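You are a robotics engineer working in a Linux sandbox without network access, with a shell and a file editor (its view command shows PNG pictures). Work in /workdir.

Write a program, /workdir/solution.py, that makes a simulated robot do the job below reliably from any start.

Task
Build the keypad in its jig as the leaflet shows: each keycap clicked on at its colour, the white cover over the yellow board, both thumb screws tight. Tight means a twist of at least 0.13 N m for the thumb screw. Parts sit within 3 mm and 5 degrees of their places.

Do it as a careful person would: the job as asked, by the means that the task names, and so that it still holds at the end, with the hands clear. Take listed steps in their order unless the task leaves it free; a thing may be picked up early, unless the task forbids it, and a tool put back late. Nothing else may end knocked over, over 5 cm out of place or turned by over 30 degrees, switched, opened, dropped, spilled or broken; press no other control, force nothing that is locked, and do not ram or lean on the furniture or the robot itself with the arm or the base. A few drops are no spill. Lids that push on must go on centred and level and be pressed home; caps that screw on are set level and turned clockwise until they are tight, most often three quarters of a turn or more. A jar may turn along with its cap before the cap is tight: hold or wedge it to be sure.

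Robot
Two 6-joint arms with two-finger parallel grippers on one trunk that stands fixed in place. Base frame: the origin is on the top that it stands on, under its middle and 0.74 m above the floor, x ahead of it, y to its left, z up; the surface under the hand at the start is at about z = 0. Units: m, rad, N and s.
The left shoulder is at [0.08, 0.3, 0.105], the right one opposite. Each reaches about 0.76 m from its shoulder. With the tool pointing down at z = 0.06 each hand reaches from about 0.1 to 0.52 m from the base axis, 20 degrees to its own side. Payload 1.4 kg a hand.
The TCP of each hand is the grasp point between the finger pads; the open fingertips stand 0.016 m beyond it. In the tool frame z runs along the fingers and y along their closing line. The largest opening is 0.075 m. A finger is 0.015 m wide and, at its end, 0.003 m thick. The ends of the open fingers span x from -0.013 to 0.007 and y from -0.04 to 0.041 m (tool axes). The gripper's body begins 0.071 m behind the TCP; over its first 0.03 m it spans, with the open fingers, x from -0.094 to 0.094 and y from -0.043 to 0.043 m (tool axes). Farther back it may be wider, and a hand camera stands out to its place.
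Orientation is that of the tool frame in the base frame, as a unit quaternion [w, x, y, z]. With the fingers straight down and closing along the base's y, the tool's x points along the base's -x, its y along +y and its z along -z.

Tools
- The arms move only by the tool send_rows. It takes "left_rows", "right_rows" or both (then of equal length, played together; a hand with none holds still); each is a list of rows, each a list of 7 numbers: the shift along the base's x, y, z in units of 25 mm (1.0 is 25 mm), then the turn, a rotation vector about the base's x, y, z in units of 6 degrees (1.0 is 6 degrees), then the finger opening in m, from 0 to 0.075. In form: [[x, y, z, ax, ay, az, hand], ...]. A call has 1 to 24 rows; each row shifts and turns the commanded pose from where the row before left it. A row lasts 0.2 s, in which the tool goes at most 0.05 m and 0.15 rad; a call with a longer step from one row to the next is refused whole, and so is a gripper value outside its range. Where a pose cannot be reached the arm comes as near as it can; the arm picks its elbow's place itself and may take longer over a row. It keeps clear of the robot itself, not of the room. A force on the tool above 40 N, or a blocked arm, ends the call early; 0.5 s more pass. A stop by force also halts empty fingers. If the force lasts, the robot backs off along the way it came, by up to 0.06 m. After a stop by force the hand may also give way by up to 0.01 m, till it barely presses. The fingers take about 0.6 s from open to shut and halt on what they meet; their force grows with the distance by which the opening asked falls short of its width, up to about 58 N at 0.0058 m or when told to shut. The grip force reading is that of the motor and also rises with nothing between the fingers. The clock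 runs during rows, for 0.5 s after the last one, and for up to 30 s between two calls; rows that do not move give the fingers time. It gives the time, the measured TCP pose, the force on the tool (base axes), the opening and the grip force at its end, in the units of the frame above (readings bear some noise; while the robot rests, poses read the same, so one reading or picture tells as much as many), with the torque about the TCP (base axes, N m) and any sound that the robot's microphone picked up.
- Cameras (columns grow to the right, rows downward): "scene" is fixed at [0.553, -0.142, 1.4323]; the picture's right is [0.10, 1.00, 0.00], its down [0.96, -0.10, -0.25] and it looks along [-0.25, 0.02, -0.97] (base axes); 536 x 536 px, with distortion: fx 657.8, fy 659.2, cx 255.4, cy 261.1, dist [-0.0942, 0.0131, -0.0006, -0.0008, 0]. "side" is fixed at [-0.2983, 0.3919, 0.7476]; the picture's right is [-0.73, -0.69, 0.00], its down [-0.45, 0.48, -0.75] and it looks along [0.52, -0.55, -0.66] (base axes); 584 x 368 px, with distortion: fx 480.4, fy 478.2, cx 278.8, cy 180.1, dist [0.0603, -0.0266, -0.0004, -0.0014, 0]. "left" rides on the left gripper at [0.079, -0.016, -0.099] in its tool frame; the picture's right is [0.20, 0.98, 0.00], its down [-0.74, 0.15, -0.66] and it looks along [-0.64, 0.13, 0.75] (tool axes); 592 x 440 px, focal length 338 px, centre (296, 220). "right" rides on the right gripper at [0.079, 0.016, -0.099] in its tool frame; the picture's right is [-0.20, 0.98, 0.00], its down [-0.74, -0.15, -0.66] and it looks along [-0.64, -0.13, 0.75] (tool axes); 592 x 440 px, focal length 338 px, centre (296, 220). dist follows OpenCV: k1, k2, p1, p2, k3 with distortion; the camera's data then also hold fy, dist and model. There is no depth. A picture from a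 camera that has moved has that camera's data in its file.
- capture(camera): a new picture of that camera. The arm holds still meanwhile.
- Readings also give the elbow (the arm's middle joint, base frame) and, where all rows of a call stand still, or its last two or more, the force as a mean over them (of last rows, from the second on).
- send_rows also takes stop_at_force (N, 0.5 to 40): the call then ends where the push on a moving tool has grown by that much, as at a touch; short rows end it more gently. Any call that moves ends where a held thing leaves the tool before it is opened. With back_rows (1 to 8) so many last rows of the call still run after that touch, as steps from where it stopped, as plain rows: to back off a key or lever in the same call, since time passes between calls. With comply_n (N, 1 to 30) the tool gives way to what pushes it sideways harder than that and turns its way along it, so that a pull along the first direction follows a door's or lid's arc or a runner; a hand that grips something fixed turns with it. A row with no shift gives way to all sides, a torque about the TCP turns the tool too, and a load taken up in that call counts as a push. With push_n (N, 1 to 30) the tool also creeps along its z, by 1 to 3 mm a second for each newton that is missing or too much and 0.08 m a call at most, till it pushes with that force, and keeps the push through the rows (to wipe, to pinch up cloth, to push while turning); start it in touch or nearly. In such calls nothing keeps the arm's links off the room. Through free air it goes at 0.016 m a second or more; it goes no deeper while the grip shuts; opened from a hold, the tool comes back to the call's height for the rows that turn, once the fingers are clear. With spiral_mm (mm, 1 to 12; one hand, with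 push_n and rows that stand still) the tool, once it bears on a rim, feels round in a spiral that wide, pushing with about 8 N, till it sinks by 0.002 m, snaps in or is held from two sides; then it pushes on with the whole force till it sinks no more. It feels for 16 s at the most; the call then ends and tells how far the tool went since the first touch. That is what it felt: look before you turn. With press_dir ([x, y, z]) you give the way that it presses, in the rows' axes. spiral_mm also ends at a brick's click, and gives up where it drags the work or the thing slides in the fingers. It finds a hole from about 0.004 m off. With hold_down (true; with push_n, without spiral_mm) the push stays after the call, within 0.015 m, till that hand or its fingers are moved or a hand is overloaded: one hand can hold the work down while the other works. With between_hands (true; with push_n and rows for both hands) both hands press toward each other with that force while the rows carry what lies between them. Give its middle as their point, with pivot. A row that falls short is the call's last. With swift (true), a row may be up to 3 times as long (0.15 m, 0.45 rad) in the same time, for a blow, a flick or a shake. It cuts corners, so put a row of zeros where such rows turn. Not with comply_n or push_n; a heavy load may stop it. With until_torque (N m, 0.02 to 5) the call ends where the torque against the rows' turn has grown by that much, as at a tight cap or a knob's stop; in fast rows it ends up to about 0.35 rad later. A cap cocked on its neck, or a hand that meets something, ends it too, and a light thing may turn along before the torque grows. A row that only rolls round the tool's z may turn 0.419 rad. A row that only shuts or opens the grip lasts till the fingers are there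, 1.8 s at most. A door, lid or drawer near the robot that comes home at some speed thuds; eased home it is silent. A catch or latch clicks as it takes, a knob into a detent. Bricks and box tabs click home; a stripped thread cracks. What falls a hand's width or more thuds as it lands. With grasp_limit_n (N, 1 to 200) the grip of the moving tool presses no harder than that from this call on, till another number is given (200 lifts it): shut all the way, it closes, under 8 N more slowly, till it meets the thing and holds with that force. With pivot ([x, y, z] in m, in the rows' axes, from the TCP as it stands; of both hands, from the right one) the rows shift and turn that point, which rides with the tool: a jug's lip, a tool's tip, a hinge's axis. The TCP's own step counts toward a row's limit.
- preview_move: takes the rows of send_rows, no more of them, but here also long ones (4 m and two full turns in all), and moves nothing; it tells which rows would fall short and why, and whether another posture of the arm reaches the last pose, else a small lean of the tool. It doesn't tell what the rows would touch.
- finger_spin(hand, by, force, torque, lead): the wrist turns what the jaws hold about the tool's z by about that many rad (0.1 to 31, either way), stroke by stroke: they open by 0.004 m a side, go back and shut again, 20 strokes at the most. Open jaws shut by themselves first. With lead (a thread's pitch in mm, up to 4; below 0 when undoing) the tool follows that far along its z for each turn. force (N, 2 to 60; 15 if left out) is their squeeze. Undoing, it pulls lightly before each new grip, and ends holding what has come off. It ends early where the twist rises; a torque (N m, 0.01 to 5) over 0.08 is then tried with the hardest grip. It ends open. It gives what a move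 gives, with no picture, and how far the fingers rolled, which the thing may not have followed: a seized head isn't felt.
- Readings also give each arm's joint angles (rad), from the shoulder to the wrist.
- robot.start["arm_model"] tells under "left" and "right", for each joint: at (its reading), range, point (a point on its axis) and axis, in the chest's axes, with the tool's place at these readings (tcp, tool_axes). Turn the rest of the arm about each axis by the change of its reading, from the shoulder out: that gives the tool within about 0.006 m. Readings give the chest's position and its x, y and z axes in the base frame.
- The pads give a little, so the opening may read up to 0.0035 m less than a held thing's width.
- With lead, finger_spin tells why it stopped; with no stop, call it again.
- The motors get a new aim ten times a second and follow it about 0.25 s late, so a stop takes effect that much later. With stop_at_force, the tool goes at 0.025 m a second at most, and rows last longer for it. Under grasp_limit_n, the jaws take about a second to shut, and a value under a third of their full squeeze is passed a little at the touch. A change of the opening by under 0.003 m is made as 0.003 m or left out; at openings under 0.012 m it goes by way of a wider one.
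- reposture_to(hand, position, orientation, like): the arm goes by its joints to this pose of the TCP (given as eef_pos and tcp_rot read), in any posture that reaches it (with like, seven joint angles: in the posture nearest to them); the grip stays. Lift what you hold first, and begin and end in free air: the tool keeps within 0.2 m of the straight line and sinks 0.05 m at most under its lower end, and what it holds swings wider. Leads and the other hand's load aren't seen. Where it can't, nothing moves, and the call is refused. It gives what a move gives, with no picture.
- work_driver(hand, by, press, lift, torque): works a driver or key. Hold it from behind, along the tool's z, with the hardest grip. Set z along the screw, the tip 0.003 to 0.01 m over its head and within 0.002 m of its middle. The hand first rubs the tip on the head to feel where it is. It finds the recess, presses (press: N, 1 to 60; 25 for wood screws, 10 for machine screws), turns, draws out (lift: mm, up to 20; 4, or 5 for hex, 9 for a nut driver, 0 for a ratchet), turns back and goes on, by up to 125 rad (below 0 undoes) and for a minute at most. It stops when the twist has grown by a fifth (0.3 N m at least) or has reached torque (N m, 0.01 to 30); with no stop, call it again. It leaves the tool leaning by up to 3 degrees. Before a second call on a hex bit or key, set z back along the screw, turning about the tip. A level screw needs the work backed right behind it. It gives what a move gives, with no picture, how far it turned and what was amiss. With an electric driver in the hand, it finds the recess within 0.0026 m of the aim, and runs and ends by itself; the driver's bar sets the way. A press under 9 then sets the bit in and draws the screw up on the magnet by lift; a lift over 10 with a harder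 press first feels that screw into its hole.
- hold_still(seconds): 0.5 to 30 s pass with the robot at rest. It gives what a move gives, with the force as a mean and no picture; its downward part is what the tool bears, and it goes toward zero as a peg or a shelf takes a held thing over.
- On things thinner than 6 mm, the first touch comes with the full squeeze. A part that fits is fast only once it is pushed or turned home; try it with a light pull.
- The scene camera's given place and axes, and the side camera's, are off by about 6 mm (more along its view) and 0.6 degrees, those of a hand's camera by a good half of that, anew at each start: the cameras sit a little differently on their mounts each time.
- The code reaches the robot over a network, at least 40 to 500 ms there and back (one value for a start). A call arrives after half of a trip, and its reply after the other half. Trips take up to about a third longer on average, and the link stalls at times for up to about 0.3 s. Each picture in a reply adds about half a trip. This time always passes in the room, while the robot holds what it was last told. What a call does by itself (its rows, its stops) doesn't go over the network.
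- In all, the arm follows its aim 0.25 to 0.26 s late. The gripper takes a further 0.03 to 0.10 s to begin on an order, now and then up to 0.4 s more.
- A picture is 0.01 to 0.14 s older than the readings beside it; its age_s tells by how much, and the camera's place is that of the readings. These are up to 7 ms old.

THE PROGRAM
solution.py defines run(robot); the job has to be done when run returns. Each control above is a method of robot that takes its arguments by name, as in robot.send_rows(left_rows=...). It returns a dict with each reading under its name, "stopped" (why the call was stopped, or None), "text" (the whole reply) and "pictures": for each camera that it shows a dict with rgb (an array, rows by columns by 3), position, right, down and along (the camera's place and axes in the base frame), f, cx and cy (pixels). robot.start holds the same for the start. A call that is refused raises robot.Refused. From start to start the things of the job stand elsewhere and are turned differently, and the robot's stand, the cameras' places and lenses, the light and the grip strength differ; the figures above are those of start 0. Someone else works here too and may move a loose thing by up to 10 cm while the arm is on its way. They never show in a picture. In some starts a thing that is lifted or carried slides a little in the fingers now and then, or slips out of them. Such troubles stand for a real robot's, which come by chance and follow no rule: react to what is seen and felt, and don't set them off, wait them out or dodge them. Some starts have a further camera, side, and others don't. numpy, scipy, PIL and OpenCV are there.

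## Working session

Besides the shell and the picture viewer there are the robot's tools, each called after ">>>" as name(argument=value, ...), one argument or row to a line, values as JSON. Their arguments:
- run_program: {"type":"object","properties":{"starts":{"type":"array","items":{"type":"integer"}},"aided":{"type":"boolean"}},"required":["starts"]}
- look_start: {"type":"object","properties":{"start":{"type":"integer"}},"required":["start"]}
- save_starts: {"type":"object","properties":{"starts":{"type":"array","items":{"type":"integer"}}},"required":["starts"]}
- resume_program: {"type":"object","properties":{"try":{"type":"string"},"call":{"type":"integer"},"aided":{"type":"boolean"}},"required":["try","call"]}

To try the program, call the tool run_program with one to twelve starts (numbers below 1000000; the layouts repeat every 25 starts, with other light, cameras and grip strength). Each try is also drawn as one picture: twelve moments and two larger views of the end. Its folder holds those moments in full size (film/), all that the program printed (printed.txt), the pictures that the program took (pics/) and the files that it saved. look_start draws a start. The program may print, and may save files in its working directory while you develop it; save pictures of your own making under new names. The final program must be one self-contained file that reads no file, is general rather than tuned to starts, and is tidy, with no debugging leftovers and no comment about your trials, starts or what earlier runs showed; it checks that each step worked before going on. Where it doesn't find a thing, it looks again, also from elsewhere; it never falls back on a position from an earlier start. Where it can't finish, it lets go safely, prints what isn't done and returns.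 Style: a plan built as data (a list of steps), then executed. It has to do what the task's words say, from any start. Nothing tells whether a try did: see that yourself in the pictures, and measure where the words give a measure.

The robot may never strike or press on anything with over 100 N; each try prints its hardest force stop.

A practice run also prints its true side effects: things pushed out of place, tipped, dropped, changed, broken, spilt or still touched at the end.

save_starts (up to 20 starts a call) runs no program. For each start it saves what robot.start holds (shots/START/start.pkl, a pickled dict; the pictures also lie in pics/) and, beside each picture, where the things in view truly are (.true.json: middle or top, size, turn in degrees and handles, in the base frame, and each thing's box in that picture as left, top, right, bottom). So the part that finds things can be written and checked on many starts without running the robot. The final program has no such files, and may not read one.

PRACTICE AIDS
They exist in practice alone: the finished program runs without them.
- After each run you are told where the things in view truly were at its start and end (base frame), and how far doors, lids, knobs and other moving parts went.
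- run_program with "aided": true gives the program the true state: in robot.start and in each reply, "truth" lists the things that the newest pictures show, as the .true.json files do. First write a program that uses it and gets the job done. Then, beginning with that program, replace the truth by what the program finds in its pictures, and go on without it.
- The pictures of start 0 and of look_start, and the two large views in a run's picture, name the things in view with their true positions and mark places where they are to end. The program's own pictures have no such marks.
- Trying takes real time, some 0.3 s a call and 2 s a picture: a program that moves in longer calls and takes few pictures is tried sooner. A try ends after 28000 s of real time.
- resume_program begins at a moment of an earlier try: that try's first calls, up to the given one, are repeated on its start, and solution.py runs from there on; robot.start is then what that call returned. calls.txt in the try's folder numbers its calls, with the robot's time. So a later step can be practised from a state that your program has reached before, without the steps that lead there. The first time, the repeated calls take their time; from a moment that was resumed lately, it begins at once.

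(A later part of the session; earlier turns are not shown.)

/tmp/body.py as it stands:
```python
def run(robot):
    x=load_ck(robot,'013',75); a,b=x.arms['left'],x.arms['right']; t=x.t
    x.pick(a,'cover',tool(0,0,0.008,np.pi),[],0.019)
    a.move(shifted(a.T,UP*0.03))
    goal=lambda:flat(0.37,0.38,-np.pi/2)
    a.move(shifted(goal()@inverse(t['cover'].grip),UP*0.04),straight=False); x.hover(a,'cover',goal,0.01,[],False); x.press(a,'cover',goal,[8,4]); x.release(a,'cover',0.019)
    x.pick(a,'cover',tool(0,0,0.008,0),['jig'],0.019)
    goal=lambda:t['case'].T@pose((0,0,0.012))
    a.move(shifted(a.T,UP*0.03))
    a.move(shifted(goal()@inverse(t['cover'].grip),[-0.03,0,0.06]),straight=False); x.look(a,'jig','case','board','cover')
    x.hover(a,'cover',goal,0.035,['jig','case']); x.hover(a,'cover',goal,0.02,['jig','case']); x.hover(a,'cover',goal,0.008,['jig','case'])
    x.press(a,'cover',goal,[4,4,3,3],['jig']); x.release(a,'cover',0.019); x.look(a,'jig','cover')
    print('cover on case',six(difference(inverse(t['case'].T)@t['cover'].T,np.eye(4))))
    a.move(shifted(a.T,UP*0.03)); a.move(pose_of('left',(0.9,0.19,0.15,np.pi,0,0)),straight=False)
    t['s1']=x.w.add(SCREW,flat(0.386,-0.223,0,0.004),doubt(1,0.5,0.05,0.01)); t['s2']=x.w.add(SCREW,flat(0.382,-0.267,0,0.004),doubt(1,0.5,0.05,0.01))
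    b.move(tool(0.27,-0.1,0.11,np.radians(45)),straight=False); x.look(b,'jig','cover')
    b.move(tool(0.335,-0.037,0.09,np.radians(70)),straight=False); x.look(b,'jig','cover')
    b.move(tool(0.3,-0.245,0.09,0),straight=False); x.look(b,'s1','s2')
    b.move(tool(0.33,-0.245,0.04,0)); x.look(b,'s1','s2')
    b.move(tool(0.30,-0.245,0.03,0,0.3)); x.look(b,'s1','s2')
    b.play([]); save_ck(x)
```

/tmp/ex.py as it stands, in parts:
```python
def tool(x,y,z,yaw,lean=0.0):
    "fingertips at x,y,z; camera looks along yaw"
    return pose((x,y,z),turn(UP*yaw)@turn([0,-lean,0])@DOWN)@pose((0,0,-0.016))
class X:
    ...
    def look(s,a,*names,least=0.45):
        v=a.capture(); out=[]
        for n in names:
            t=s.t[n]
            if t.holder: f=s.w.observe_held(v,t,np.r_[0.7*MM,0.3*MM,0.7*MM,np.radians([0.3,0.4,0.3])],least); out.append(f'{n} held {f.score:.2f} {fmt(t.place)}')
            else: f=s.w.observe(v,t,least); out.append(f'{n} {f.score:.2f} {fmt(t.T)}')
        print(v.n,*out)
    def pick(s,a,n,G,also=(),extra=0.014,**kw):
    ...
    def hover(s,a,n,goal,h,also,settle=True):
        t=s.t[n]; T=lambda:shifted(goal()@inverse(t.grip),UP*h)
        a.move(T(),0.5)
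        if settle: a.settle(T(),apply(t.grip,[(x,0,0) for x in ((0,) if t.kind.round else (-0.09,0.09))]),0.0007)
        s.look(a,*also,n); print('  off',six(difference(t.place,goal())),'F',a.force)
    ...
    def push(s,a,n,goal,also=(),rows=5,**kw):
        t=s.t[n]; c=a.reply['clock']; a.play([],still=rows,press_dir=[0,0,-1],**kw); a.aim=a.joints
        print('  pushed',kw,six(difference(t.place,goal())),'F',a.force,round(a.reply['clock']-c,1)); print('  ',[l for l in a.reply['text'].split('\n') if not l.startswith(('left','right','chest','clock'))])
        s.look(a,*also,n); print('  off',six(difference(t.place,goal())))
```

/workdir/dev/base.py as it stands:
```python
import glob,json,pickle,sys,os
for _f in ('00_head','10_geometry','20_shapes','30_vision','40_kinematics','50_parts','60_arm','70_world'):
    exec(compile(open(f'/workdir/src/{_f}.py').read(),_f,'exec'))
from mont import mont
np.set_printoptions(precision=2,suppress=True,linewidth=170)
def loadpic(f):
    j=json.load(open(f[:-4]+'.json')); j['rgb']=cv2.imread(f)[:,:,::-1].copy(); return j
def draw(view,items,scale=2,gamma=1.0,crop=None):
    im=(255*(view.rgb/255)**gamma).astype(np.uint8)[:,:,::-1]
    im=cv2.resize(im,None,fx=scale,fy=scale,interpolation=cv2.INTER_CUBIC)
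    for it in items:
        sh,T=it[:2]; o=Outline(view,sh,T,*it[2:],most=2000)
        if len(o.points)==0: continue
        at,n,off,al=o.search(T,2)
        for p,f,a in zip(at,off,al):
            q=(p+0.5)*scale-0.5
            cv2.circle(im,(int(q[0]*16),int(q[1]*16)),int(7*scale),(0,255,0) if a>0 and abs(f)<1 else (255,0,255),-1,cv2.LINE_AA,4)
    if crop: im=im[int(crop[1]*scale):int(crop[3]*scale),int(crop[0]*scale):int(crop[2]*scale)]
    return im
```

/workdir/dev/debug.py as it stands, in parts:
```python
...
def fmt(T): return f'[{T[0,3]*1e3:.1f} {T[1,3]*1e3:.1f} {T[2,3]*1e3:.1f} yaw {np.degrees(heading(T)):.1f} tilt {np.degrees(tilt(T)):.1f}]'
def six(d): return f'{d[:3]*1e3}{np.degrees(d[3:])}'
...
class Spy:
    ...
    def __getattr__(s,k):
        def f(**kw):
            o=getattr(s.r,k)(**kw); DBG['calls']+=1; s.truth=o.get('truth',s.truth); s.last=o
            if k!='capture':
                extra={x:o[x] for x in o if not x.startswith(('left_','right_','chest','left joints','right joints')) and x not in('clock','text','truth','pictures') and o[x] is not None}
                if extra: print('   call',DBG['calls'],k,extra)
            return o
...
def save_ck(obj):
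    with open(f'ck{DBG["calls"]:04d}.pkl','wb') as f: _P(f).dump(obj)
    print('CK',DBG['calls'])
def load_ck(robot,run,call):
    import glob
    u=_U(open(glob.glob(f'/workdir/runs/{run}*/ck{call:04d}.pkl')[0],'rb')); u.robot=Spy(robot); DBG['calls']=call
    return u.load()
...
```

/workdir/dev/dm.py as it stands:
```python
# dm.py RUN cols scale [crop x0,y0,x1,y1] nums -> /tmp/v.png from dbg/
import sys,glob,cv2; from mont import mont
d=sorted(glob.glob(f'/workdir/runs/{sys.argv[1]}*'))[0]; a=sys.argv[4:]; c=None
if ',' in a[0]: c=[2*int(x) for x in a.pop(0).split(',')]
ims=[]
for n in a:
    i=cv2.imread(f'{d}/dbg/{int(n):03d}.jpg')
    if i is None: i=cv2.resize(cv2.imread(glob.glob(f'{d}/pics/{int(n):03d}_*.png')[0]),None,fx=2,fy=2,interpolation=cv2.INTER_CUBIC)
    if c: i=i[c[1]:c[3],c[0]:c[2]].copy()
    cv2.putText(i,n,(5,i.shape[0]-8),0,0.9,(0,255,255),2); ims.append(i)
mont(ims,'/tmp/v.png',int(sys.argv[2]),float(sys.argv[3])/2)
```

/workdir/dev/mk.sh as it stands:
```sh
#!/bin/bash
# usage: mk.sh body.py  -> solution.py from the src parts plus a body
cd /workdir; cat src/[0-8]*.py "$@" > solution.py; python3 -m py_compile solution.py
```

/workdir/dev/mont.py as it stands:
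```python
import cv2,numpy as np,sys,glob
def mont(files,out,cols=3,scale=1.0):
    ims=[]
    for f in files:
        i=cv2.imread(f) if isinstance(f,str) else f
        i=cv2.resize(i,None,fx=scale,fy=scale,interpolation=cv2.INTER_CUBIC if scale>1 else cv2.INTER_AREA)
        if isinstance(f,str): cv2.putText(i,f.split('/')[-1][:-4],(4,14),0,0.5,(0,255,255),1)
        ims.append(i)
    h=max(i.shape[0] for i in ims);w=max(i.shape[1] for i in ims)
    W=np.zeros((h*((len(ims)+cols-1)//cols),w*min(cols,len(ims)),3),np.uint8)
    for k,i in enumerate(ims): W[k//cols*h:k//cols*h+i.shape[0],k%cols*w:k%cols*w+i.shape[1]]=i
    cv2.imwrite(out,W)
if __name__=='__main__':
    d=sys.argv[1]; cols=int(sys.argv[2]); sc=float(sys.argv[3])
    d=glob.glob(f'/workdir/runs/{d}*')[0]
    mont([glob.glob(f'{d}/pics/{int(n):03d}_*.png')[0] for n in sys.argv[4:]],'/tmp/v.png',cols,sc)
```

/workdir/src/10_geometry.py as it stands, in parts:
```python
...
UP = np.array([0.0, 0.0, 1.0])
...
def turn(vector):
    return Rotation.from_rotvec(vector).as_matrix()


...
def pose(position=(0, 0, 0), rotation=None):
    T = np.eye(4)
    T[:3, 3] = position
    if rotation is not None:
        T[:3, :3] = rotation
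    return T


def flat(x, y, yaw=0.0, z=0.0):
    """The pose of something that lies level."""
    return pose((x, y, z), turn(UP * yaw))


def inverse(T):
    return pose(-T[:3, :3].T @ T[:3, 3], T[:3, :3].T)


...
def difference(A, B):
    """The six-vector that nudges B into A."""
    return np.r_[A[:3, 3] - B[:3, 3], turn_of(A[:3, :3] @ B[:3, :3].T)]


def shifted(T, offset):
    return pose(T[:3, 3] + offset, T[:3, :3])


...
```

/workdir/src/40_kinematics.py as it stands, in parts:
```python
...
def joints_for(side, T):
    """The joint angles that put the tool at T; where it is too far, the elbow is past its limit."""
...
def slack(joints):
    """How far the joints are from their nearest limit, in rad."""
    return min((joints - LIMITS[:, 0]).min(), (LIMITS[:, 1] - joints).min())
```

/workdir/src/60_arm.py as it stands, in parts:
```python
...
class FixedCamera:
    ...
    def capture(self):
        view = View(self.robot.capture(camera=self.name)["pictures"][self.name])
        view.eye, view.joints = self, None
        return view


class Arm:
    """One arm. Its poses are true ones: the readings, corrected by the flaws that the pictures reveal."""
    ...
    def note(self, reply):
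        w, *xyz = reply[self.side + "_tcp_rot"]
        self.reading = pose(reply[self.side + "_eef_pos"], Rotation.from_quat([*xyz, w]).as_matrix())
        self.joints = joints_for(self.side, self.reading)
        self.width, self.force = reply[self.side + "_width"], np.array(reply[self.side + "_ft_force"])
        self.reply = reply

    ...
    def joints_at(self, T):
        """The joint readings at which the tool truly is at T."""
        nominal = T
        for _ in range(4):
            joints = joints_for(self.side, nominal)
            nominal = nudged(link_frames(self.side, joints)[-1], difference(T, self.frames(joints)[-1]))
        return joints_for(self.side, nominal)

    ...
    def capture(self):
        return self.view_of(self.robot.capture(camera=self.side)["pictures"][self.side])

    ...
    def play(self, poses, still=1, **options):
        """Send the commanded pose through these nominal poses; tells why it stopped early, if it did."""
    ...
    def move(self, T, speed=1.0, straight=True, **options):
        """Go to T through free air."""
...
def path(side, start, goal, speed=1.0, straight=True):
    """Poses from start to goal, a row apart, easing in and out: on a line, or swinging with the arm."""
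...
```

View /tmp/v.png

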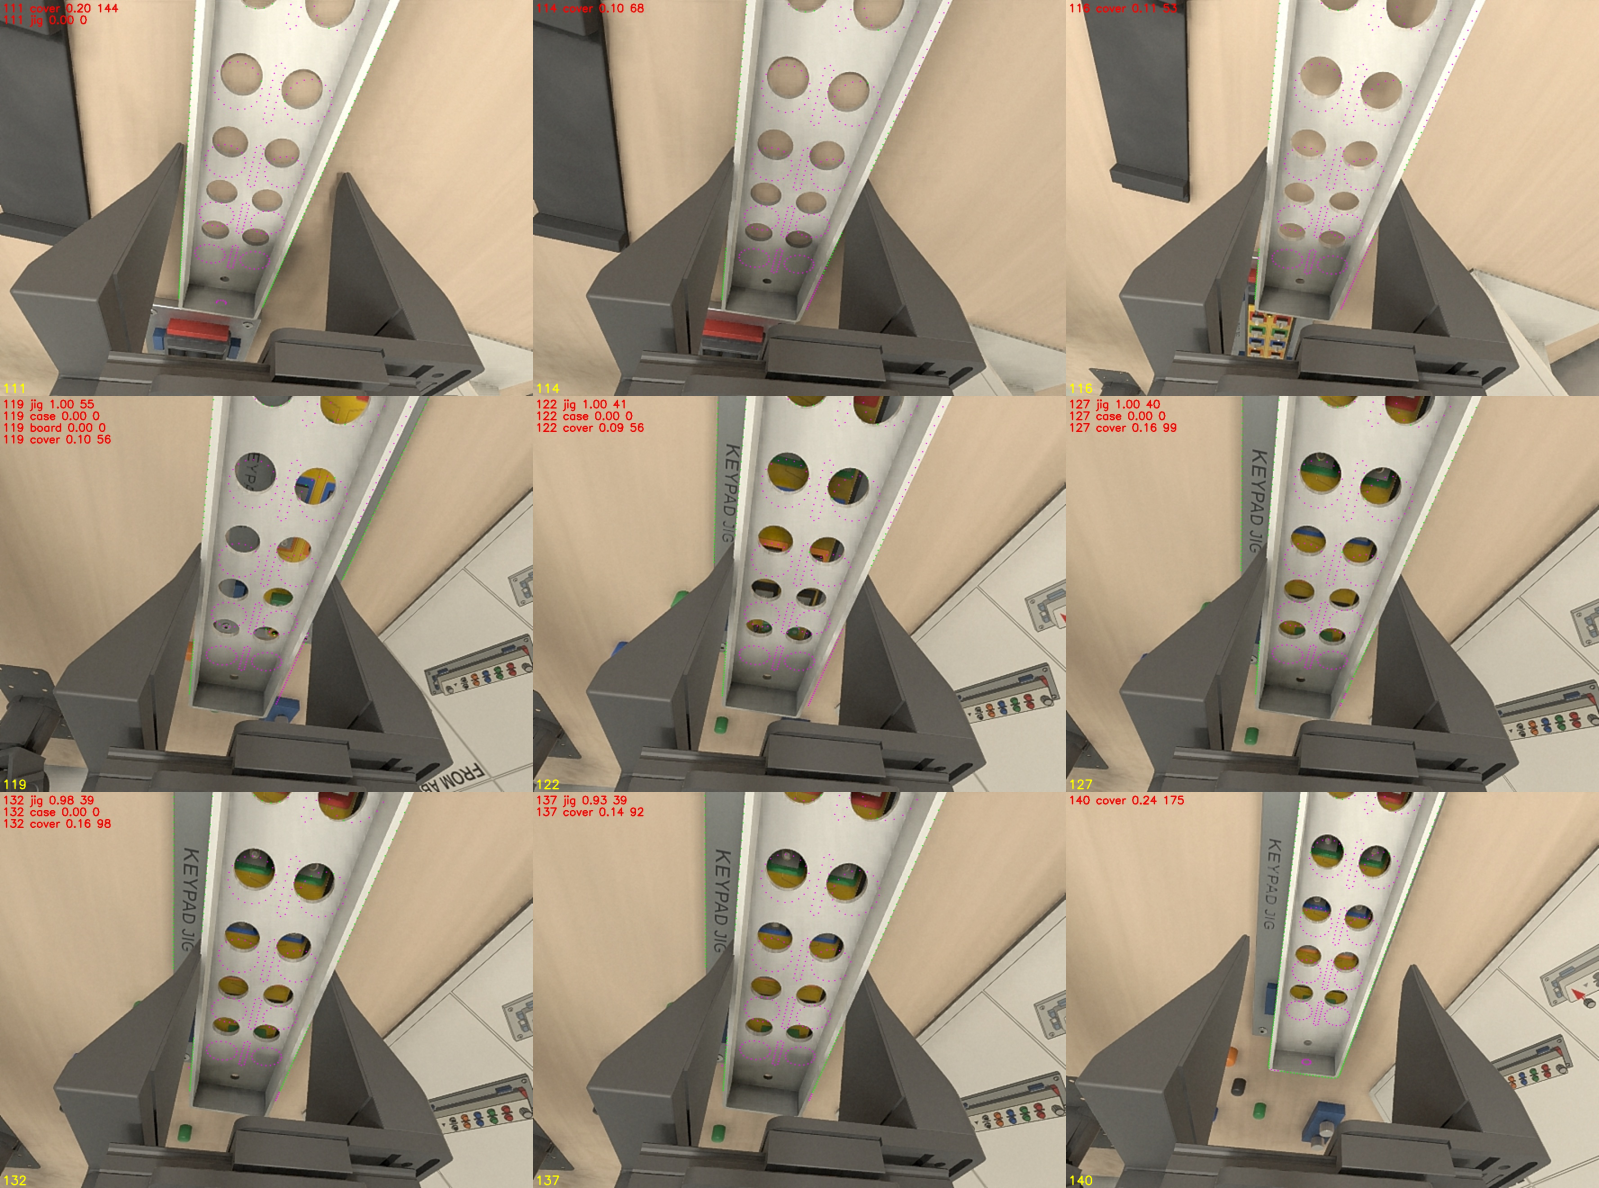

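```bash
cd /workdir; python3 dev/dm.py 014 3 0.8 77 79 84 89 91 95 149 151 153; python3 - <<'EOF'
import pickle,numpy as np
np.set_printoptions(precision=3,suppress=True,linewidth=170)
for r in pickle.load(open('/workdir/runs/014_start2/rec.pkl','rb'))[:12]: print(r['call'],r['q'],r['aim'],r['F'],r['n'])
EOF
```

```text
76 [-0.135  0.8    0.871  1.524  0.014  0.528] [0.052 1.126 0.244 1.84  0.    0.428] [-3.7  0.8 -0.9] 10
78 [-0.022  0.899  0.771  1.533  0.01   0.476] [ 0.049  1.071  0.499  1.637 -0.009  0.428] [-4.   0.5 -0.8] 3
80 [0.043 1.019 0.723 1.356 0.003 0.438] [ 0.049  1.016  0.723  1.459 -0.008  0.428] [-2.4 -0.3 -0.3] 7
81 [0.043 1.016 0.73  1.45  0.001 0.428] [ 0.051  1.01   0.73   1.468 -0.007  0.426] [-2.  -0.6 -1.5] 1
82 [0.043 1.008 0.738 1.459 0.014 0.432] [0.051 1.006 0.725 1.473 0.008 0.439] [3.3 0.2 0.5] 1
83 [0.045 1.023 0.705 1.479 0.013 0.436] [ 0.051  1.014  0.719  1.473 -0.002  0.442] [-4.7 -0.6 -0.3] 1
85 [0.047 1.014 0.741 1.462 0.012 0.436] [ 0.051  1.011  0.731  1.462 -0.008  0.441] [ 3.4  0.1 -0.2] 1
86 [0.047 1.018 0.713 1.467 0.011 0.437] [ 0.051  1.01   0.724  1.467 -0.008  0.439] [-1.9  0.7 -0.9] 1
87 [0.049 1.003 0.756 1.452 0.012 0.437] [ 0.051  1.006  0.729  1.462 -0.008  0.431] [ 2.1 -0.6 -1. ] 1
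88 [0.048 1.007 0.744 1.457 0.008 0.435] [ 0.051  1.003  0.756  1.452 -0.008  0.431] [ 2.1  0.3 -0.2] 0
90 [0.048 1.014 0.652 1.537 0.008 0.434] [ 0.051  1.161  0.244  1.807 -0.008  0.431] [ 0.   1.  -0.7] 4
92 [0.047 0.98  0.663 1.533 0.008 0.434] [ 0.051  1.161  0.244  1.802 -0.008  0.43 ] [ 3.4  0.4 -0.1] 3
```

View /tmp/v.png

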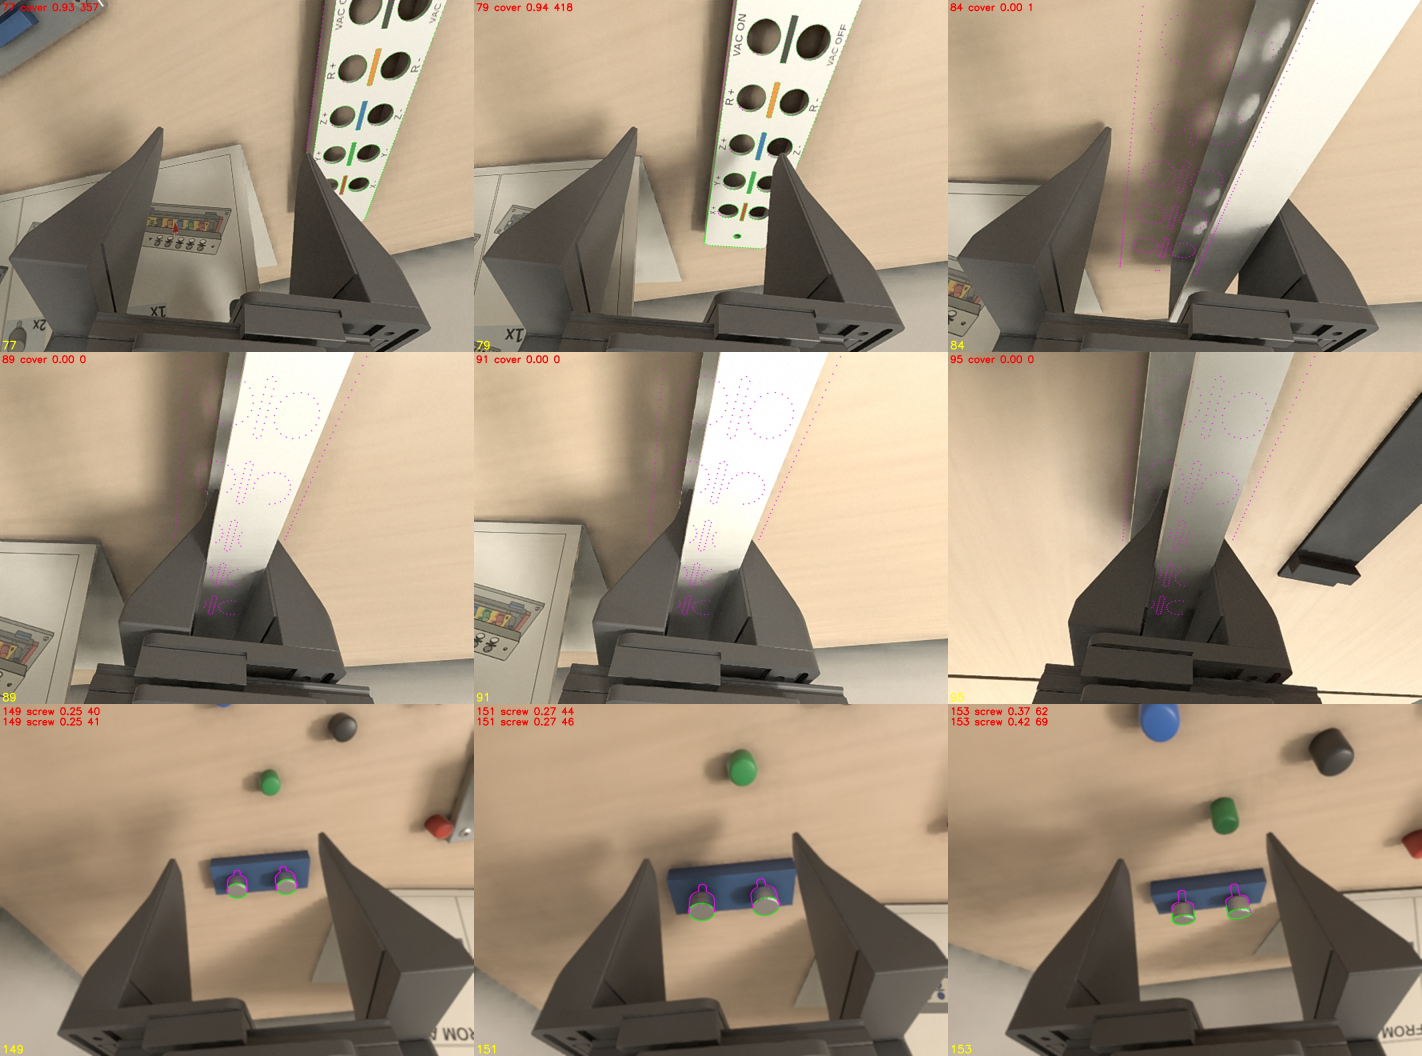

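```bash
cd /workdir; ls runs/014_start2/pics | tail -4; python3 - <<'EOF'
import cv2,glob,sys
sys.path.insert(0,'dev'); from mont import mont
f=sorted(glob.glob('runs/014_start2/pics/*right.png'))[-2:]
a=cv2.imread(f[0])[190:290,230:410]; b=cv2.imread(f[1])[200:300,240:420]
import numpy as np
g=lambda i:(255*(i/255)**0.7).astype(np.uint8)
mont([g(a),g(b)],'/tmp/v.png',2,4.5)
EOF
```

```text
180_right.json
180_right.png
182_right.json
182_right.png
```

View /tmp/v.png

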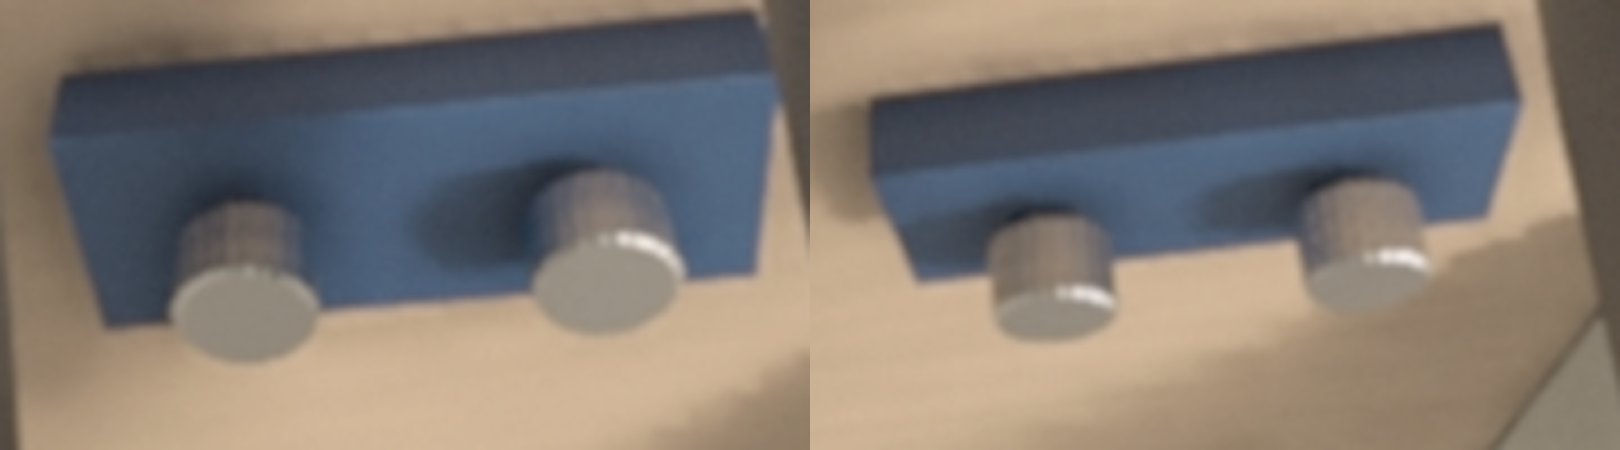

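```bash
cd /workdir; cat >> /tmp/ex.py <<'EOF'
_mv=Arm.move
def _mv2(self,T,*a,**k):
    assert slack(self.joints_at(T))>0.01,(fmt(T),self.joints_at(T))
    return _mv(self,T,*a,**k)
Arm.move=_mv2
EOF
sed -i "s/and x not in('clock','text','truth','pictures')/and x not in('clock','text','truth','pictures','stops so far') and not x.startswith('stopped in')/" dev/debug.py
python3 - <<'EOF'
import re
s=open('/tmp/body.py').read()
s=s.replace("x.pick(a,'cover',tool(0,0,0.008,np.pi),[],0.019)","x.pick(a,'cover',tool(0,0,0.008,np.pi,0.25),[],0.019)")
s=s[:s.index("    b.move(tool(0.3,-0.245,0.09,0)")]+"""    b.move(tool(0.33,-0.245,0.06,0),straight=False); x.look(b,'s1','s2',least=0.2)
    b.play([]); save_ck(x)
    x.pick(b,'s1',tool(0,0,0.015,0),[],0.012)
    b.play([]); save_ck(x)
"""
s=s.replace("a.move(shifted(a.T,UP*0.03)); a.move(pose_of","a.move(pose_of")
open('/tmp/body.py','w').write(s)
EOF
cat > /tmp/chk.py <<'EOF'
import sys; sys.path.insert(0,'/workdir/dev')
from base import *
exec(open('/tmp/ex.py').read().split('class X')[0])
G=tool(0,0,0.008,np.pi,0.25)
for T in (flat(.499,.341,np.radians(158)),flat(.37,.38,-np.pi/2)):
    for h in (0,0.07,0.085): print(joints_for('left',shifted(T@G,UP*h)))
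for T in (flat(.37,.38,-np.pi/2),flat(.335,.069,-np.pi/2,0.02)):
    for h in (0,0.07,0.085): print(joints_for('left',shifted(T@tool(0,0,0.008,0),UP*h)))
for T in (tool(0.27,-0.1,0.11,np.radians(45)),tool(0.335,-0.037,0.09,np.radians(70)),tool(.386,-.223,.089,0)): print(joints_for('right',T))
EOF
python3 /tmp/chk.py; dev/mk.sh dev/debug.py /tmp/ex.py /tmp/body.py
```

```text
[0.1  0.63 1.38 0.91 0.11 0.47]
[0.1  0.61 1.14 1.17 0.11 0.47]
[0.1  0.61 1.07 1.23 0.11 0.47]
[ 0.25  0.23  1.96  0.89 -0.24 -1.32]
[ 0.25  0.17  1.75  1.17 -0.24 -1.32]
[ 0.25  0.16  1.69  1.22 -0.24 -1.32]
[ 0.12  0.23  1.98  0.93 -0.    1.69]
[ 0.12  0.16  1.78  1.21 -0.    1.69]
[ 0.12  0.15  1.72  1.26 -0.    1.69]
[-0.79  0.48  1.55  1.11 -0.    0.79]
[-0.79  0.46  1.3   1.38 -0.    0.79]
[-0.79  0.46  1.23  1.44 -0.    0.79]
[ 0.76  0.24  1.56  1.35 -0.   -0.02]
[ 0.81  0.6   1.12  1.42 -0.   -0.41]
[ 0.21  0.41  1.41  1.32 -0.    0.21]
```

>>> resume_program(
  try="013_start2",
  call=75,
  aided=true,
)

```text
start 2: the program ran to its end; ended at 240 s after 89 calls; force stops 0; side effects: pad screw0 is still touched; picture: runs/015_start2/film.png
truly, at the start (base frame, m): grey keypad case middle [0.158, 0.092, 0.016], turned -81.0 degrees; yellow keypad board middle [0.242, 0.36, 0.019], turned -96.0 degrees; white keypad cover middle [0.499, 0.341, 0.011], turned 158.0 degrees; red keycap middle [0.235, -0.154, 0.008], turned -179.0 degrees; red keycap middle [0.365, -0.093, 0.008], turned -102.0 degrees; green keycap middle [0.262, -0.025, 0.008], turned -97.0 degrees; green keycap middle [0.299, -0.225, 0.008], turned -15.0 degrees; blue keycap middle [0.238, -0.245, 0.008], turned -120.0 degrees; blue keycap middle [0.205, -0.1, 0.008], turned -179.0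 degrees; orange keycap middle [0.263, -0.118, 0.008], turned -115.0 degrees; orange keycap middle [0.171, -0.381, 0.008], turned -149.0 degrees; black keycap middle [0.273, -0.174, 0.008], turned -167.0 degrees; black keycap middle [0.183, -0.173, 0.008], turned -75.0 degrees; thumb screw middle [0.386, -0.223, 0.017], turned -96.0 degrees; thumb screw middle [0.382, -0.267, 0.017], turned -96.0 degrees; screw block middle [0.384, -0.245, 0.007], turned -96.0 degrees
truly, at the end (base frame, m): grey keypad case middle [0.335, 0.064, 0.024], turned -90.0 degrees; yellow keypad board middle [0.336, 0.071, 0.032], turned -90.0 degrees; white keypad cover middle [0.335, 0.071, 0.031], turned -90.0 degrees; red keycap middle [0.235, -0.154, 0.008], turned -179.0 degrees; red keycap middle [0.365, -0.093, 0.008], turned -102.0 degrees; green keycap middle [0.262, -0.025, 0.008], turned -97.0 degrees; green keycap middle [0.299, -0.225, 0.008], turned -15.0 degrees; blue keycap middle [0.238, -0.245, 0.008], turned -120.0 degrees; blue keycap middle [0.205, -0.1, 0.008], turned -179.0 degrees; orange keycap middle [0.263, -0.118, 0.008], turned -115.0 degrees; orange keycap middle [0.171, -0.381, 0.008], turned -149.0 degrees; black keycap middle [0.273, -0.174, 0.008], turned -167.0 degrees; black keycap middle [0.183, -0.173, 0.008], turned -75.0 degrees; thumb screw middle [0.387, -0.223, 0.068], turned -96.0 degrees; thumb screw middle [0.382, -0.266, 0.017], turned -97.0 degrees; screw block middle [0.385, -0.245, 0.007], turned -97.0 degrees
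yaw -89.5 tilt 0.2] jig 0.00 [335.5 68.9 -0.0 yaw -90.1 tilt 0.0]
  at grasp [-0.3  0.4  0.2][-0.  -0.2  0.3] [ 1.8  0.  -0.2]
  width 0.0558 50.6 [-0.2  0.  -0.1]
113 cover held 0.98 [368.2 377.8 0.6 yaw -89.5 tilt 0.3]
115 cover held 0.83 [369.8 378.6 51.1 yaw -89.5 tilt 0.5]
  grip [-0.3 -0.1  0.2][ 0.2 -0.   0.3] 0.0558
118 jig 1.00 [335.5 68.9 -0.1 yaw -90.1 tilt 0.0] case 0.00 [335.7 70.1 8.8 yaw -90.2 tilt 0.3] board 0.00 [336.0 70.1 26.5 yaw -90.3 tilt 0.7] cover held 0.78 [306.9 68.9 80.1 yaw -90.4 tilt 0.8]
123 jig 1.00 [335.5 68.9 -0.1 yaw -90.1 tilt 0.0] case 0.00 [335.7 70.1 8.8 yaw -90.2 tilt 0.3] cover held 0.82 [335.5 71.5 56.7 yaw -90.3 tilt 0.1]
  off [-0.2  1.3 35.9][ 0.2  0.2 -0.1] F [-1.1  1.1 -0.8]
128 jig 1.00 [335.5 68.9 -0.0 yaw -90.1 tilt 0.0] case 0.00 [335.7 70.1 8.8 yaw -90.2 tilt 0.3] cover held 0.93 [335.5 69.5 40.6 yaw -90.2 tilt 0.3]
  off [-0.1 -0.6 19.8][ 0.1 -0.1 -0. ] F [-0.8  0.5 -1.4]
133 jig 1.00 [335.5 68.9 -0.1 yaw -90.1 tilt 0.0] case 0.00 [335.7 70.1 8.8 yaw -90.2 tilt 0.3] cover held 0.96 [336.1 70.2 28.3 yaw -90.1 tilt 0.4]
  off [0.4 0.  7.5][-0.1  0.   0.1] F [-1.   1.  -0.6]
  press 4 [0.3 0.3 6.5][-0.   0.1  0.1] F [-0.1  0.4 -0.6] cmd [-2.  -0.5 -2.6]
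  press 4 [-0.7 -0.2  2.6][ 0.   0.2 -0.2] F [-0.6  1.  -0.9] cmd [-1.  -0.  -2.7]
  press 3 [-0.6  0.3 -0.1][ 0.1  0.1 -0. ] F [-0.2 -0.7  2.9] cmd [-1.1 -0.4 -3. ]
  press 3 [-0.   1.1 -1.1][0.4 0.  0.1] F [ 0.1 -3.  11.4] cmd [-1.6 -1.1 -5.1]
138 jig 0.99 [335.5 68.9 -0.1 yaw -90.1 tilt 0.0] cover held 0.97 [335.4 71.2 20.4 yaw -90.1 tilt 0.1]
  off [-0.3  1.  -0.5][0.4 0.1 0. ]
141 cover 0.99 [335.7 71.3 21.4 yaw -90.1 tilt 0.3]
142 jig 0.97 [335.5 69.0 -0.1 yaw -90.1 tilt 0.0] cover 0.99 [335.4 71.1 21.1 yaw -90.1 tilt 0.3]
cover on case [-0.9 -0.3 12.3][0.2 0.3 0. ]
145 jig 0.76 [335.6 69.0 -0.1 yaw -90.0 tilt 0.0] cover 0.87 [335.4 70.9 20.9 yaw -90.1 tilt 0.3]
147 jig 0.62 [335.7 69.1 -0.1 yaw -90.0 tilt 0.0] cover 0.86 [335.3 70.7 20.7 yaw -90.1 tilt 0.3]
149 s1 0.25 [385.9 -223.2 4.0 yaw -0.0 tilt 0.0] s2 0.25 [381.8 -267.1 4.0 yaw 0.0 tilt 0.0]
CK 150
152 s1 0.14 [386.1 -223.1 4.1 yaw -0.0 tilt 0.0]
154 s1 0.23 [386.1 -223.1 4.1 yaw -0.0 tilt 0.0]
159 s1 0.25 [386.1 -223.1 4.1 yaw -0.0 tilt 0.0]
  at grasp [-0.   0.1  0.5][-0.   0.1 -0.1] [-0.5  0.3 -1.1]
  width 0.0163 51.0 [2.1 0.8 1.3]
161 s1 held 0.40 [386.1 -222.9 4.1 yaw -0.0 tilt 0.0]
163 s1 held 0.38 [386.9 -223.5 54.1 yaw 0.0 tilt 0.4]
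  grip [-0.5 -0.   1.3][ 0.1  0.1 -0.1] 0.0163
CK 164
```

```bash
cd /workdir; head -24 runs/015_start2/printed.txt | cut -c1-200; python3 - <<'EOF'
import cv2,glob,sys
sys.path.insert(0,'dev'); from mont import mont
f=sorted(glob.glob('runs/015_start2/pics/*right.png'))[-5:]
import numpy as np
g=lambda i:(255*(i/255)**0.7).astype(np.uint8)
mont([g(cv2.imread(x)[90:270,210:400]) for x in (f[0],f[1],f[3],f[4])],'/tmp/v.png',4,2.2)
EOF
```

```text
77 cover 0.98 [499.3 340.9 0.0 yaw 158.1 tilt 0.0]
79 cover 0.98 [499.0 340.8 0.0 yaw 158.1 tilt 0.0]
84 cover 0.98 [499.2 340.9 0.0 yaw 158.1 tilt 0.0]
  at grasp [ 0.1  0.5 -1. ][-0.1  0.2 -0. ] [ 3.3  0.1 -0.1]
  width 0.0554 50.4 [-0.4 -0.1  0. ]
89 cover held 0.97 [499.9 340.9 0.7 yaw 158.3 tilt 0.2]
91 cover held 0.76 [503.9 341.6 53.0 yaw 158.4 tilt 0.7]
  grip [-0.9 -0.  -1.6][-0.3 -0.4 -0.1] 0.0558
95 cover held 0.00 [369.5 379.8 11.3 yaw -89.5 tilt 0.3]
  off [-0.5 -0.2 11.3][ 0.1 -0.3  0.5] F [-0.2 -0.3 -0.5]
  press 8 [-0.8 -0.7  3.9][-0.2 -0.2  0.6] F [-0.8  0.4  4.9] cmd [ 0.1  3.  -3. ]
  press 4 [-1.3 -1.2  3. ][-0.2 -0.2  0.6] F [ 0.7 -0.7 17. ] cmd [ 0.6  3.4 -6.1]
98 cover held 0.00 [368.7 378.8 3.0 yaw -89.4 tilt 0.3]
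  off [-1.3 -1.2  3. ][-0.2 -0.2  0.6]
101 cover 1.00 [368.7 378.0 0.9 yaw -89.5 tilt 0.2]
104 cover 0.96 [368.3 377.6 0.7 yaw -89.6 tilt 0.2] jig 0.69 [335.5 68.9 -0.0 yaw -90.1 tilt 0.0]
106 cover 0.99 [368.3 378.0 0.5 yaw -89.4 tilt 0.2] jig 0.60 [335.5 68.9 -0.0 yaw -90.1 tilt 0.0]
111 cover 0.98 [368.2 378.0 0.5 yaw -89.5 tilt 0.2] jig 0.00 [335.5 68.9 -0.0 yaw -90.1 tilt 0.0]
  at grasp [-0.3  0.4  0.2][-0.  -0.2  0.3] [ 1.8  0.  -0.2]
  width 0.0558 50.6 [-0.2  0.  -0.1]
113 cover held 0.98 [368.2 377.8 0.6 yaw -89.5 tilt 0.3]
115 cover held 0.83 [369.8 378.6 51.1 yaw -89.5 tilt 0.5]
  grip [-0.3 -0.1  0.2][ 0.2 -0.   0.3] 0.0558
118 jig 1.00 [335.5 68.9 -0.1 yaw -90.1 tilt 0.0] case 0.00 [335.7 70.1 8.8 yaw -90.2 tilt 0.3] board 0.00 [336.0 70.1 26.5 yaw -90.3 tilt 0.7] cover held 0.78 [306.9 68.9 80.1 yaw -90.4 tilt 0.8]
```

View /tmp/v.png

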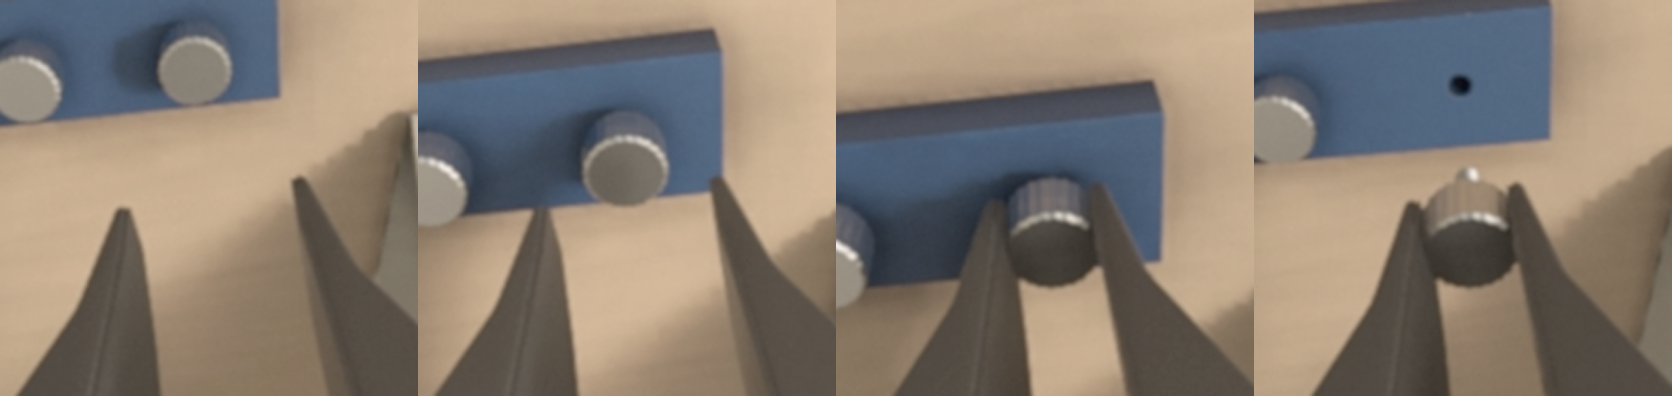

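```bash
cd /workdir; cat > /tmp/body.py <<'EOF'
def run(robot):
    x=load_ck(robot,'015',164); a,b=x.arms['left'],x.arms['right']; t=x.t; s=t['s1']
    s.grip=inverse(tool(0,0,0.015,np.radians(50)))@pose((0,0,0)); 
    goal=lambda:t['cover'].T@pose((0.106,0,0.023),turn(UP*np.pi/2))
    b.move(shifted(b.T,UP*0.03))
    b.move(shifted(goal()@inverse(s.grip),[-0.015,-0.02,0.035]),straight=False); x.look(b,'jig','cover')
    x.hover(b,'s1',goal,0.003,['jig','cover']); x.hover(b,'s1',goal,0.002,['jig','cover']); b.play([]); save_ck(x)
    x.push(b,'s1',goal,['cover'],push_n=6,spiral_mm=3); b.play([]); save_ck(x)
    for n in range(3):
        c=b.reply['clock']; r=x.r.finger_spin(hand='right',by=15,force=15,torque=0.16,lead=1.0); b.note(r); b.aim=b.joints
        print(r['text']); print('time',r['clock']-c,'off',six(difference(s.place,goal())))
        v=b.capture(); print([q for q in x.r.truth['things'] if 'screw' in q['name']] if isinstance(x.r.truth,dict) else [q for q in x.r.truth if 'screw' in q['name']])
EOF
dev/mk.sh dev/debug.py /tmp/ex.py /tmp/body.py
```

```text
(no output)
```

>>> resume_program(
  try="015_start2",
  call=164,
  aided=true,
)

```text
start 2: the program ran to its end; ended at 446 s after 21 calls; force stops 0; side effects: none; picture: runs/016_start2/film.png
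truly, at the start (base frame, m): grey keypad case middle [0.158, 0.092, 0.016], turned -81.0 degrees; yellow keypad board middle [0.242, 0.36, 0.019], turned -96.0 degrees; white keypad cover middle [0.499, 0.341, 0.011], turned 158.0 degrees; red keycap middle [0.235, -0.154, 0.008], turned -179.0 degrees; red keycap middle [0.365, -0.093, 0.008], turned -102.0 degrees; green keycap middle [0.262, -0.025, 0.008], turned -97.0 degrees; green keycap middle [0.299, -0.225, 0.008], turned -15.0 degrees; blue keycap middle [0.238, -0.245, 0.008], turned -120.0 degrees; blue keycap middle [0.205, -0.1, 0.008], turned -179.0 degrees; orange keycap middle [0.263, -0.118, 0.008], turned -115.0 degrees; orange keycap middle [0.171, -0.381, 0.008], turned -149.0 degrees; black keycap middle [0.273, -0.174, 0.008], turned -167.0 degrees; black keycap middle [0.183, -0.173, 0.008], turned -75.0 degrees; thumb screw middle [0.386, -0.223, 0.017], turned -96.0 degrees; thumb screw middle [0.382, -0.267, 0.017], turned -96.0 degrees; screw block middle [0.384, -0.245, 0.007], turned -96.0 degrees
truly, at the end (base frame, m): grey keypad case middle [0.335, 0.063, 0.024], turned -90.0 degrees; yellow keypad board middle [0.335, 0.07, 0.032], turned -90.0 degrees; white keypad cover middle [0.335, 0.07, 0.031], turned -90.0 degrees; red keycap middle [0.365, -0.093, 0.008], turned -102.0 degrees; green keycap middle [0.262, -0.025, 0.008], turned -97.0 degrees; green keycap middle [0.299, -0.225, 0.008], turned -15.0 degrees; blue keycap middle [0.238, -0.245, 0.008], turned -120.0 degrees; blue keycap middle [0.205, -0.1, 0.008], turned -179.0 degrees; orange keycap middle [0.263, -0.118, 0.008], turned -115.0 degrees; orange keycap middle [0.171, -0.381, 0.008], turned -149.0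 degrees; black keycap middle [0.273, -0.174, 0.008], turned -167.0 degrees; thumb screw middle [0.336, -0.036, 0.046], turned -62.0 degrees; thumb screw middle [0.382, -0.266, 0.017], turned -97.0 degrees; board rest middle [0.242, 0.36, 0.007], turned -96.0 degrees; screw block middle [0.385, -0.244, 0.007], turned -97.0 degrees; leaflet middle [0.559, 0.024, 0.133], turned -101.0 degrees
t_tcp_rot: [-0.035, -0.437, 0.899, -0.004]
left_ft_force: [0.3, -0.3, -0.2]
left_mean force: [0.11, 0.07, 0.23]
left_wrist_torque: [0.01, 0.0, 0.0]
left_width: 0.0745
left_gripper_force: 0.1
left_joint angles: [-0.831, -0.267, 0.0, 1.951, 1.524, 1.592, 0.075]
left_elbow: [0.0259, 0.2628, 0.3601]
right_eef_pos: [0.3417, -0.0332, 0.0721]
right_tcp_rot: [-0.01, 0.082, 0.997, -0.011]
right_ft_force: [1.6, 1.8, -0.4]
right_mean force: [2.02, 0.88, 0.66]
right_wrist_torque: [0.01, 0.03, 0.04]
right_width: 0.0269
right_gripper_force: 0.5
right_joint angles: [0.675, 0.613, 0.0, 1.237, 1.325, 1.573, 0.84]
right_elbow: [0.1942, -0.193, 0.3208]
chest position: [-0.0002, -0.0, 0.1053]
chest axes: [[1.0, 0.0, 0.0], [0.0, 1.0, 0.0], [0.0, 0.0, 1.0]]
fingers rolled: 14.992
strokes: 6
time 56.5 off [ 6.5  3.5 -5.2][ -0.4  -0.7 -62.5]
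[{'name': 'thumb screw', 'centre': [0.336, -0.035, 0.047], 'size': [0.018, 0.018, 0.026], 'yaw': 64.0, 'tilt': 0, 'foot_top_z': [0.034, 0.06]}, {'name': 'thumb screw', 'centre': [0.382, -0.266, 0.017], 'size': [0.018, 0.018, 0.026], 'yaw': -97.0, 'tilt': 0, 'foot_top_z': [0.004, 0.03]}]
   call 184 finger_spin {'stopped': 'the twist at the wrist rose to the torque asked for', 'fingers rolled': 8.919, 'strokes': 5}
clock: 445.0
left_eef_pos: [0.155, 0.4037, 0.1545]
left_tcp_rot: [-0.036, -0.437, 0.899, -0.003]
left_ft_force: [0.5, 0.4, 0.3]
left_mean force: [0.22, 0.22, -0.06]
left_wrist_torque: [-0.04, -0.02, 0.01]
left_width: 0.0745
left_gripper_force: 0.1
left_joint angles: [-0.831, -0.267, 0.0, 1.951, 1.524, 1.592, 0.075]
left_elbow: [0.0259, 0.2628, 0.3601]
right_eef_pos: [0.3365, -0.0391, 0.0703]
right_tcp_rot: [-0.012, -0.207, 0.978, 0.0]
right_ft_force: [-1.4, -1.5, -0.9]
right_mean force: [-0.89, -1.0, -0.98]
right_wrist_torque: [0.0, -0.01, -0.05]
right_width: 0.0275
right_gripper_force: 0.0
right_joint angles: [0.717, 0.625, 0.0, 1.223, 1.312, 1.56, 0.3]
right_elbow: [0.1919, -0.185, 0.3191]
chest position: [-0.0002, -0.0, 0.1053]
chest axes: [[1.0, 0.0, 0.0], [0.0, 1.0, 0.0], [0.0, 0.0, 1.0]]
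fingers rolled: 8.919
strokes: 5
stopped: the twist at the wrist rose to the torque asked for
time 50.69999999999999 off [-0.  -2.1 -7.2][  0.3   0.  -29.2]
[{'name': 'thumb screw', 'centre': [0.336, -0.036, 0.046], 'size': [0.018, 0.018, 0.026], 'yaw': -62.0, 'tilt': 0, 'foot_top_z': [0.033, 0.059]}, {'name': 'thumb screw', 'centre': [0.382, -0.266, 0.017], 'size': [0.018, 0.018, 0.026], 'yaw': -97.0, 'tilt': 0, 'foot_top_z': [0.004, 0.03]}]
```

```bash
cd /workdir; grep -v '^left_\|^chest\|^right_elbow\|^right_tcp\|mean force' runs/016_start2/printed.txt | cut -c1-260 | head -50; tail -12 runs/016_start2/calls.txt
```

```text
167 jig 0.67 [335.8 69.2 -0.1 yaw -90.0 tilt 0.0] cover 0.89 [335.5 70.8 21.0 yaw -90.0 tilt 0.3]
172 jig 0.53 [335.7 69.2 -0.1 yaw -90.0 tilt 0.0] cover 0.95 [335.7 70.8 21.1 yaw -90.1 tilt 0.3] s1 held 0.40 [336.9 -35.5 45.4 yaw -0.4 tilt 0.7]
  off [ 1.5 -0.3  1. ][-0.  -0.3 -0.3] F [1.2 0.4 1.5]
175 jig 0.60 [335.7 69.3 -0.1 yaw -90.0 tilt 0.0] cover 0.96 [335.8 70.7 21.2 yaw -90.1 tilt 0.4] s1 held 0.41 [335.3 -34.9 46.4 yaw -0.0 tilt 0.3]
  off [-0.1  0.3  1.7][ 0.3 -0.   0.1] F [1.  0.8 1.6]
CK 176
   call 177 send_rows {'the right tool went since the first touch': [0.0013, 0.0003, -0.0002]}
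  pushed {'push_n': 6, 'spiral_mm': 3} [-0.7 -0.8 -9.4][-0.9  0.6  1.3] F [ 0.5 -0.1  5.1] 18.3
   ['the right tool went since the first touch: [0.0013, 0.0003, -0.0002]']
178 cover 0.94 [335.7 70.7 21.2 yaw -90.1 tilt 0.4] s1 held 0.33 [335.2 -35.8 35.8 yaw 1.1 tilt 1.2]
  off [-0.1 -0.5 -8.8][-0.9  0.7  1.2]
CK 179
   call 180 finger_spin {'fingers rolled': 14.992, 'strokes': 7}
clock: 337.8
right_eef_pos: [0.3399, -0.0295, 0.0712]
right_ft_force: [-1.1, -2.3, -0.2]
right_wrist_torque: [-0.04, -0.03, 0.01]
right_width: 0.0275
right_gripper_force: 0.2
right_joint angles: [0.869, 0.56, 0.0, 1.321, 1.285, 1.567, -1.134]
fingers rolled: 14.992
strokes: 7
time 64.0 off [ 2.3  4.6 -6. ][-0.5  0.6 61.7]
[{'name': 'thumb screw', 'centre': [0.335, -0.035, 0.048], 'size': [0.018, 0.018, 0.026], 'yaw': -175.0, 'tilt': 0, 'foot_top_z': [0.035, 0.061]}, {'name': 'thumb screw', 'centre': [0.382, -0.266, 0.017], 'size': [0.018, 0.018, 0.026], 'yaw': -97.0, 'tilt': 0,
   call 182 finger_spin {'fingers rolled': 14.992, 'strokes': 6}
clock: 394.3
right_eef_pos: [0.3417, -0.0332, 0.0721]
right_ft_force: [1.6, 1.8, -0.4]
right_wrist_torque: [0.01, 0.03, 0.04]
right_width: 0.0269
right_gripper_force: 0.5
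right_joint angles: [0.675, 0.613, 0.0, 1.237, 1.325, 1.573, 0.84]
fingers rolled: 14.992
strokes: 6
time 56.5 off [ 6.5  3.5 -5.2][ -0.4  -0.7 -62.5]
[{'name': 'thumb screw', 'centre': [0.336, -0.035, 0.047], 'size': [0.018, 0.018, 0.026], 'yaw': 64.0, 'tilt': 0, 'foot_top_z': [0.034, 0.06]}, {'name': 'thumb screw', 'centre': [0.382, -0.266, 0.017], 'size': [0.018, 0.018, 0.026], 'yaw': -97.0, 'tilt': 0, 'f
   call 184 finger_spin {'stopped': 'the twist at the wrist rose to the torque asked for', 'fingers rolled': 8.919, 'strokes': 5}
clock: 445.0
right_eef_pos: [0.3365, -0.0391, 0.0703]
right_ft_force: [-1.4, -1.5, -0.9]
right_wrist_torque: [0.0, -0.01, -0.05]
right_width: 0.0275
right_gripper_force: 0.0
right_joint angles: [0.717, 0.625, 0.0, 1.223, 1.312, 1.56, 0.3]
fingers rolled: 8.919
strokes: 5
stopped: the twist at the wrist rose to the torque asked for
time 50.69999999999999 off [-0.  -2.1 -7.2][  0.3   0.  -29.2]
[{'name': 'thumb screw', 'centre': [0.336, -0.036, 0.046], 'size': [0.018, 0.018, 0.026], 'yaw': -62.0, 'tilt': 0, 'foot_top_z': [0.033, 0.059]}, {'name': 'thumb screw', 'centre': [0.382, -0.266, 0.017], 'size': [0.018, 0.018, 0.026], 'yaw': -97.0, 'tilt': 0, 
174 252.2 s send_rows
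175 252.6 s capture
176 253.9 s send_rows
177 272.2 s send_rows
178 272.5 s capture
179 273.8 s send_rows
180 337.8 s finger_spin
181 338.2 s capture
182 394.3 s finger_spin
183 394.7 s capture
184 445.0 s finger_spin
185 445.4 s capture
```

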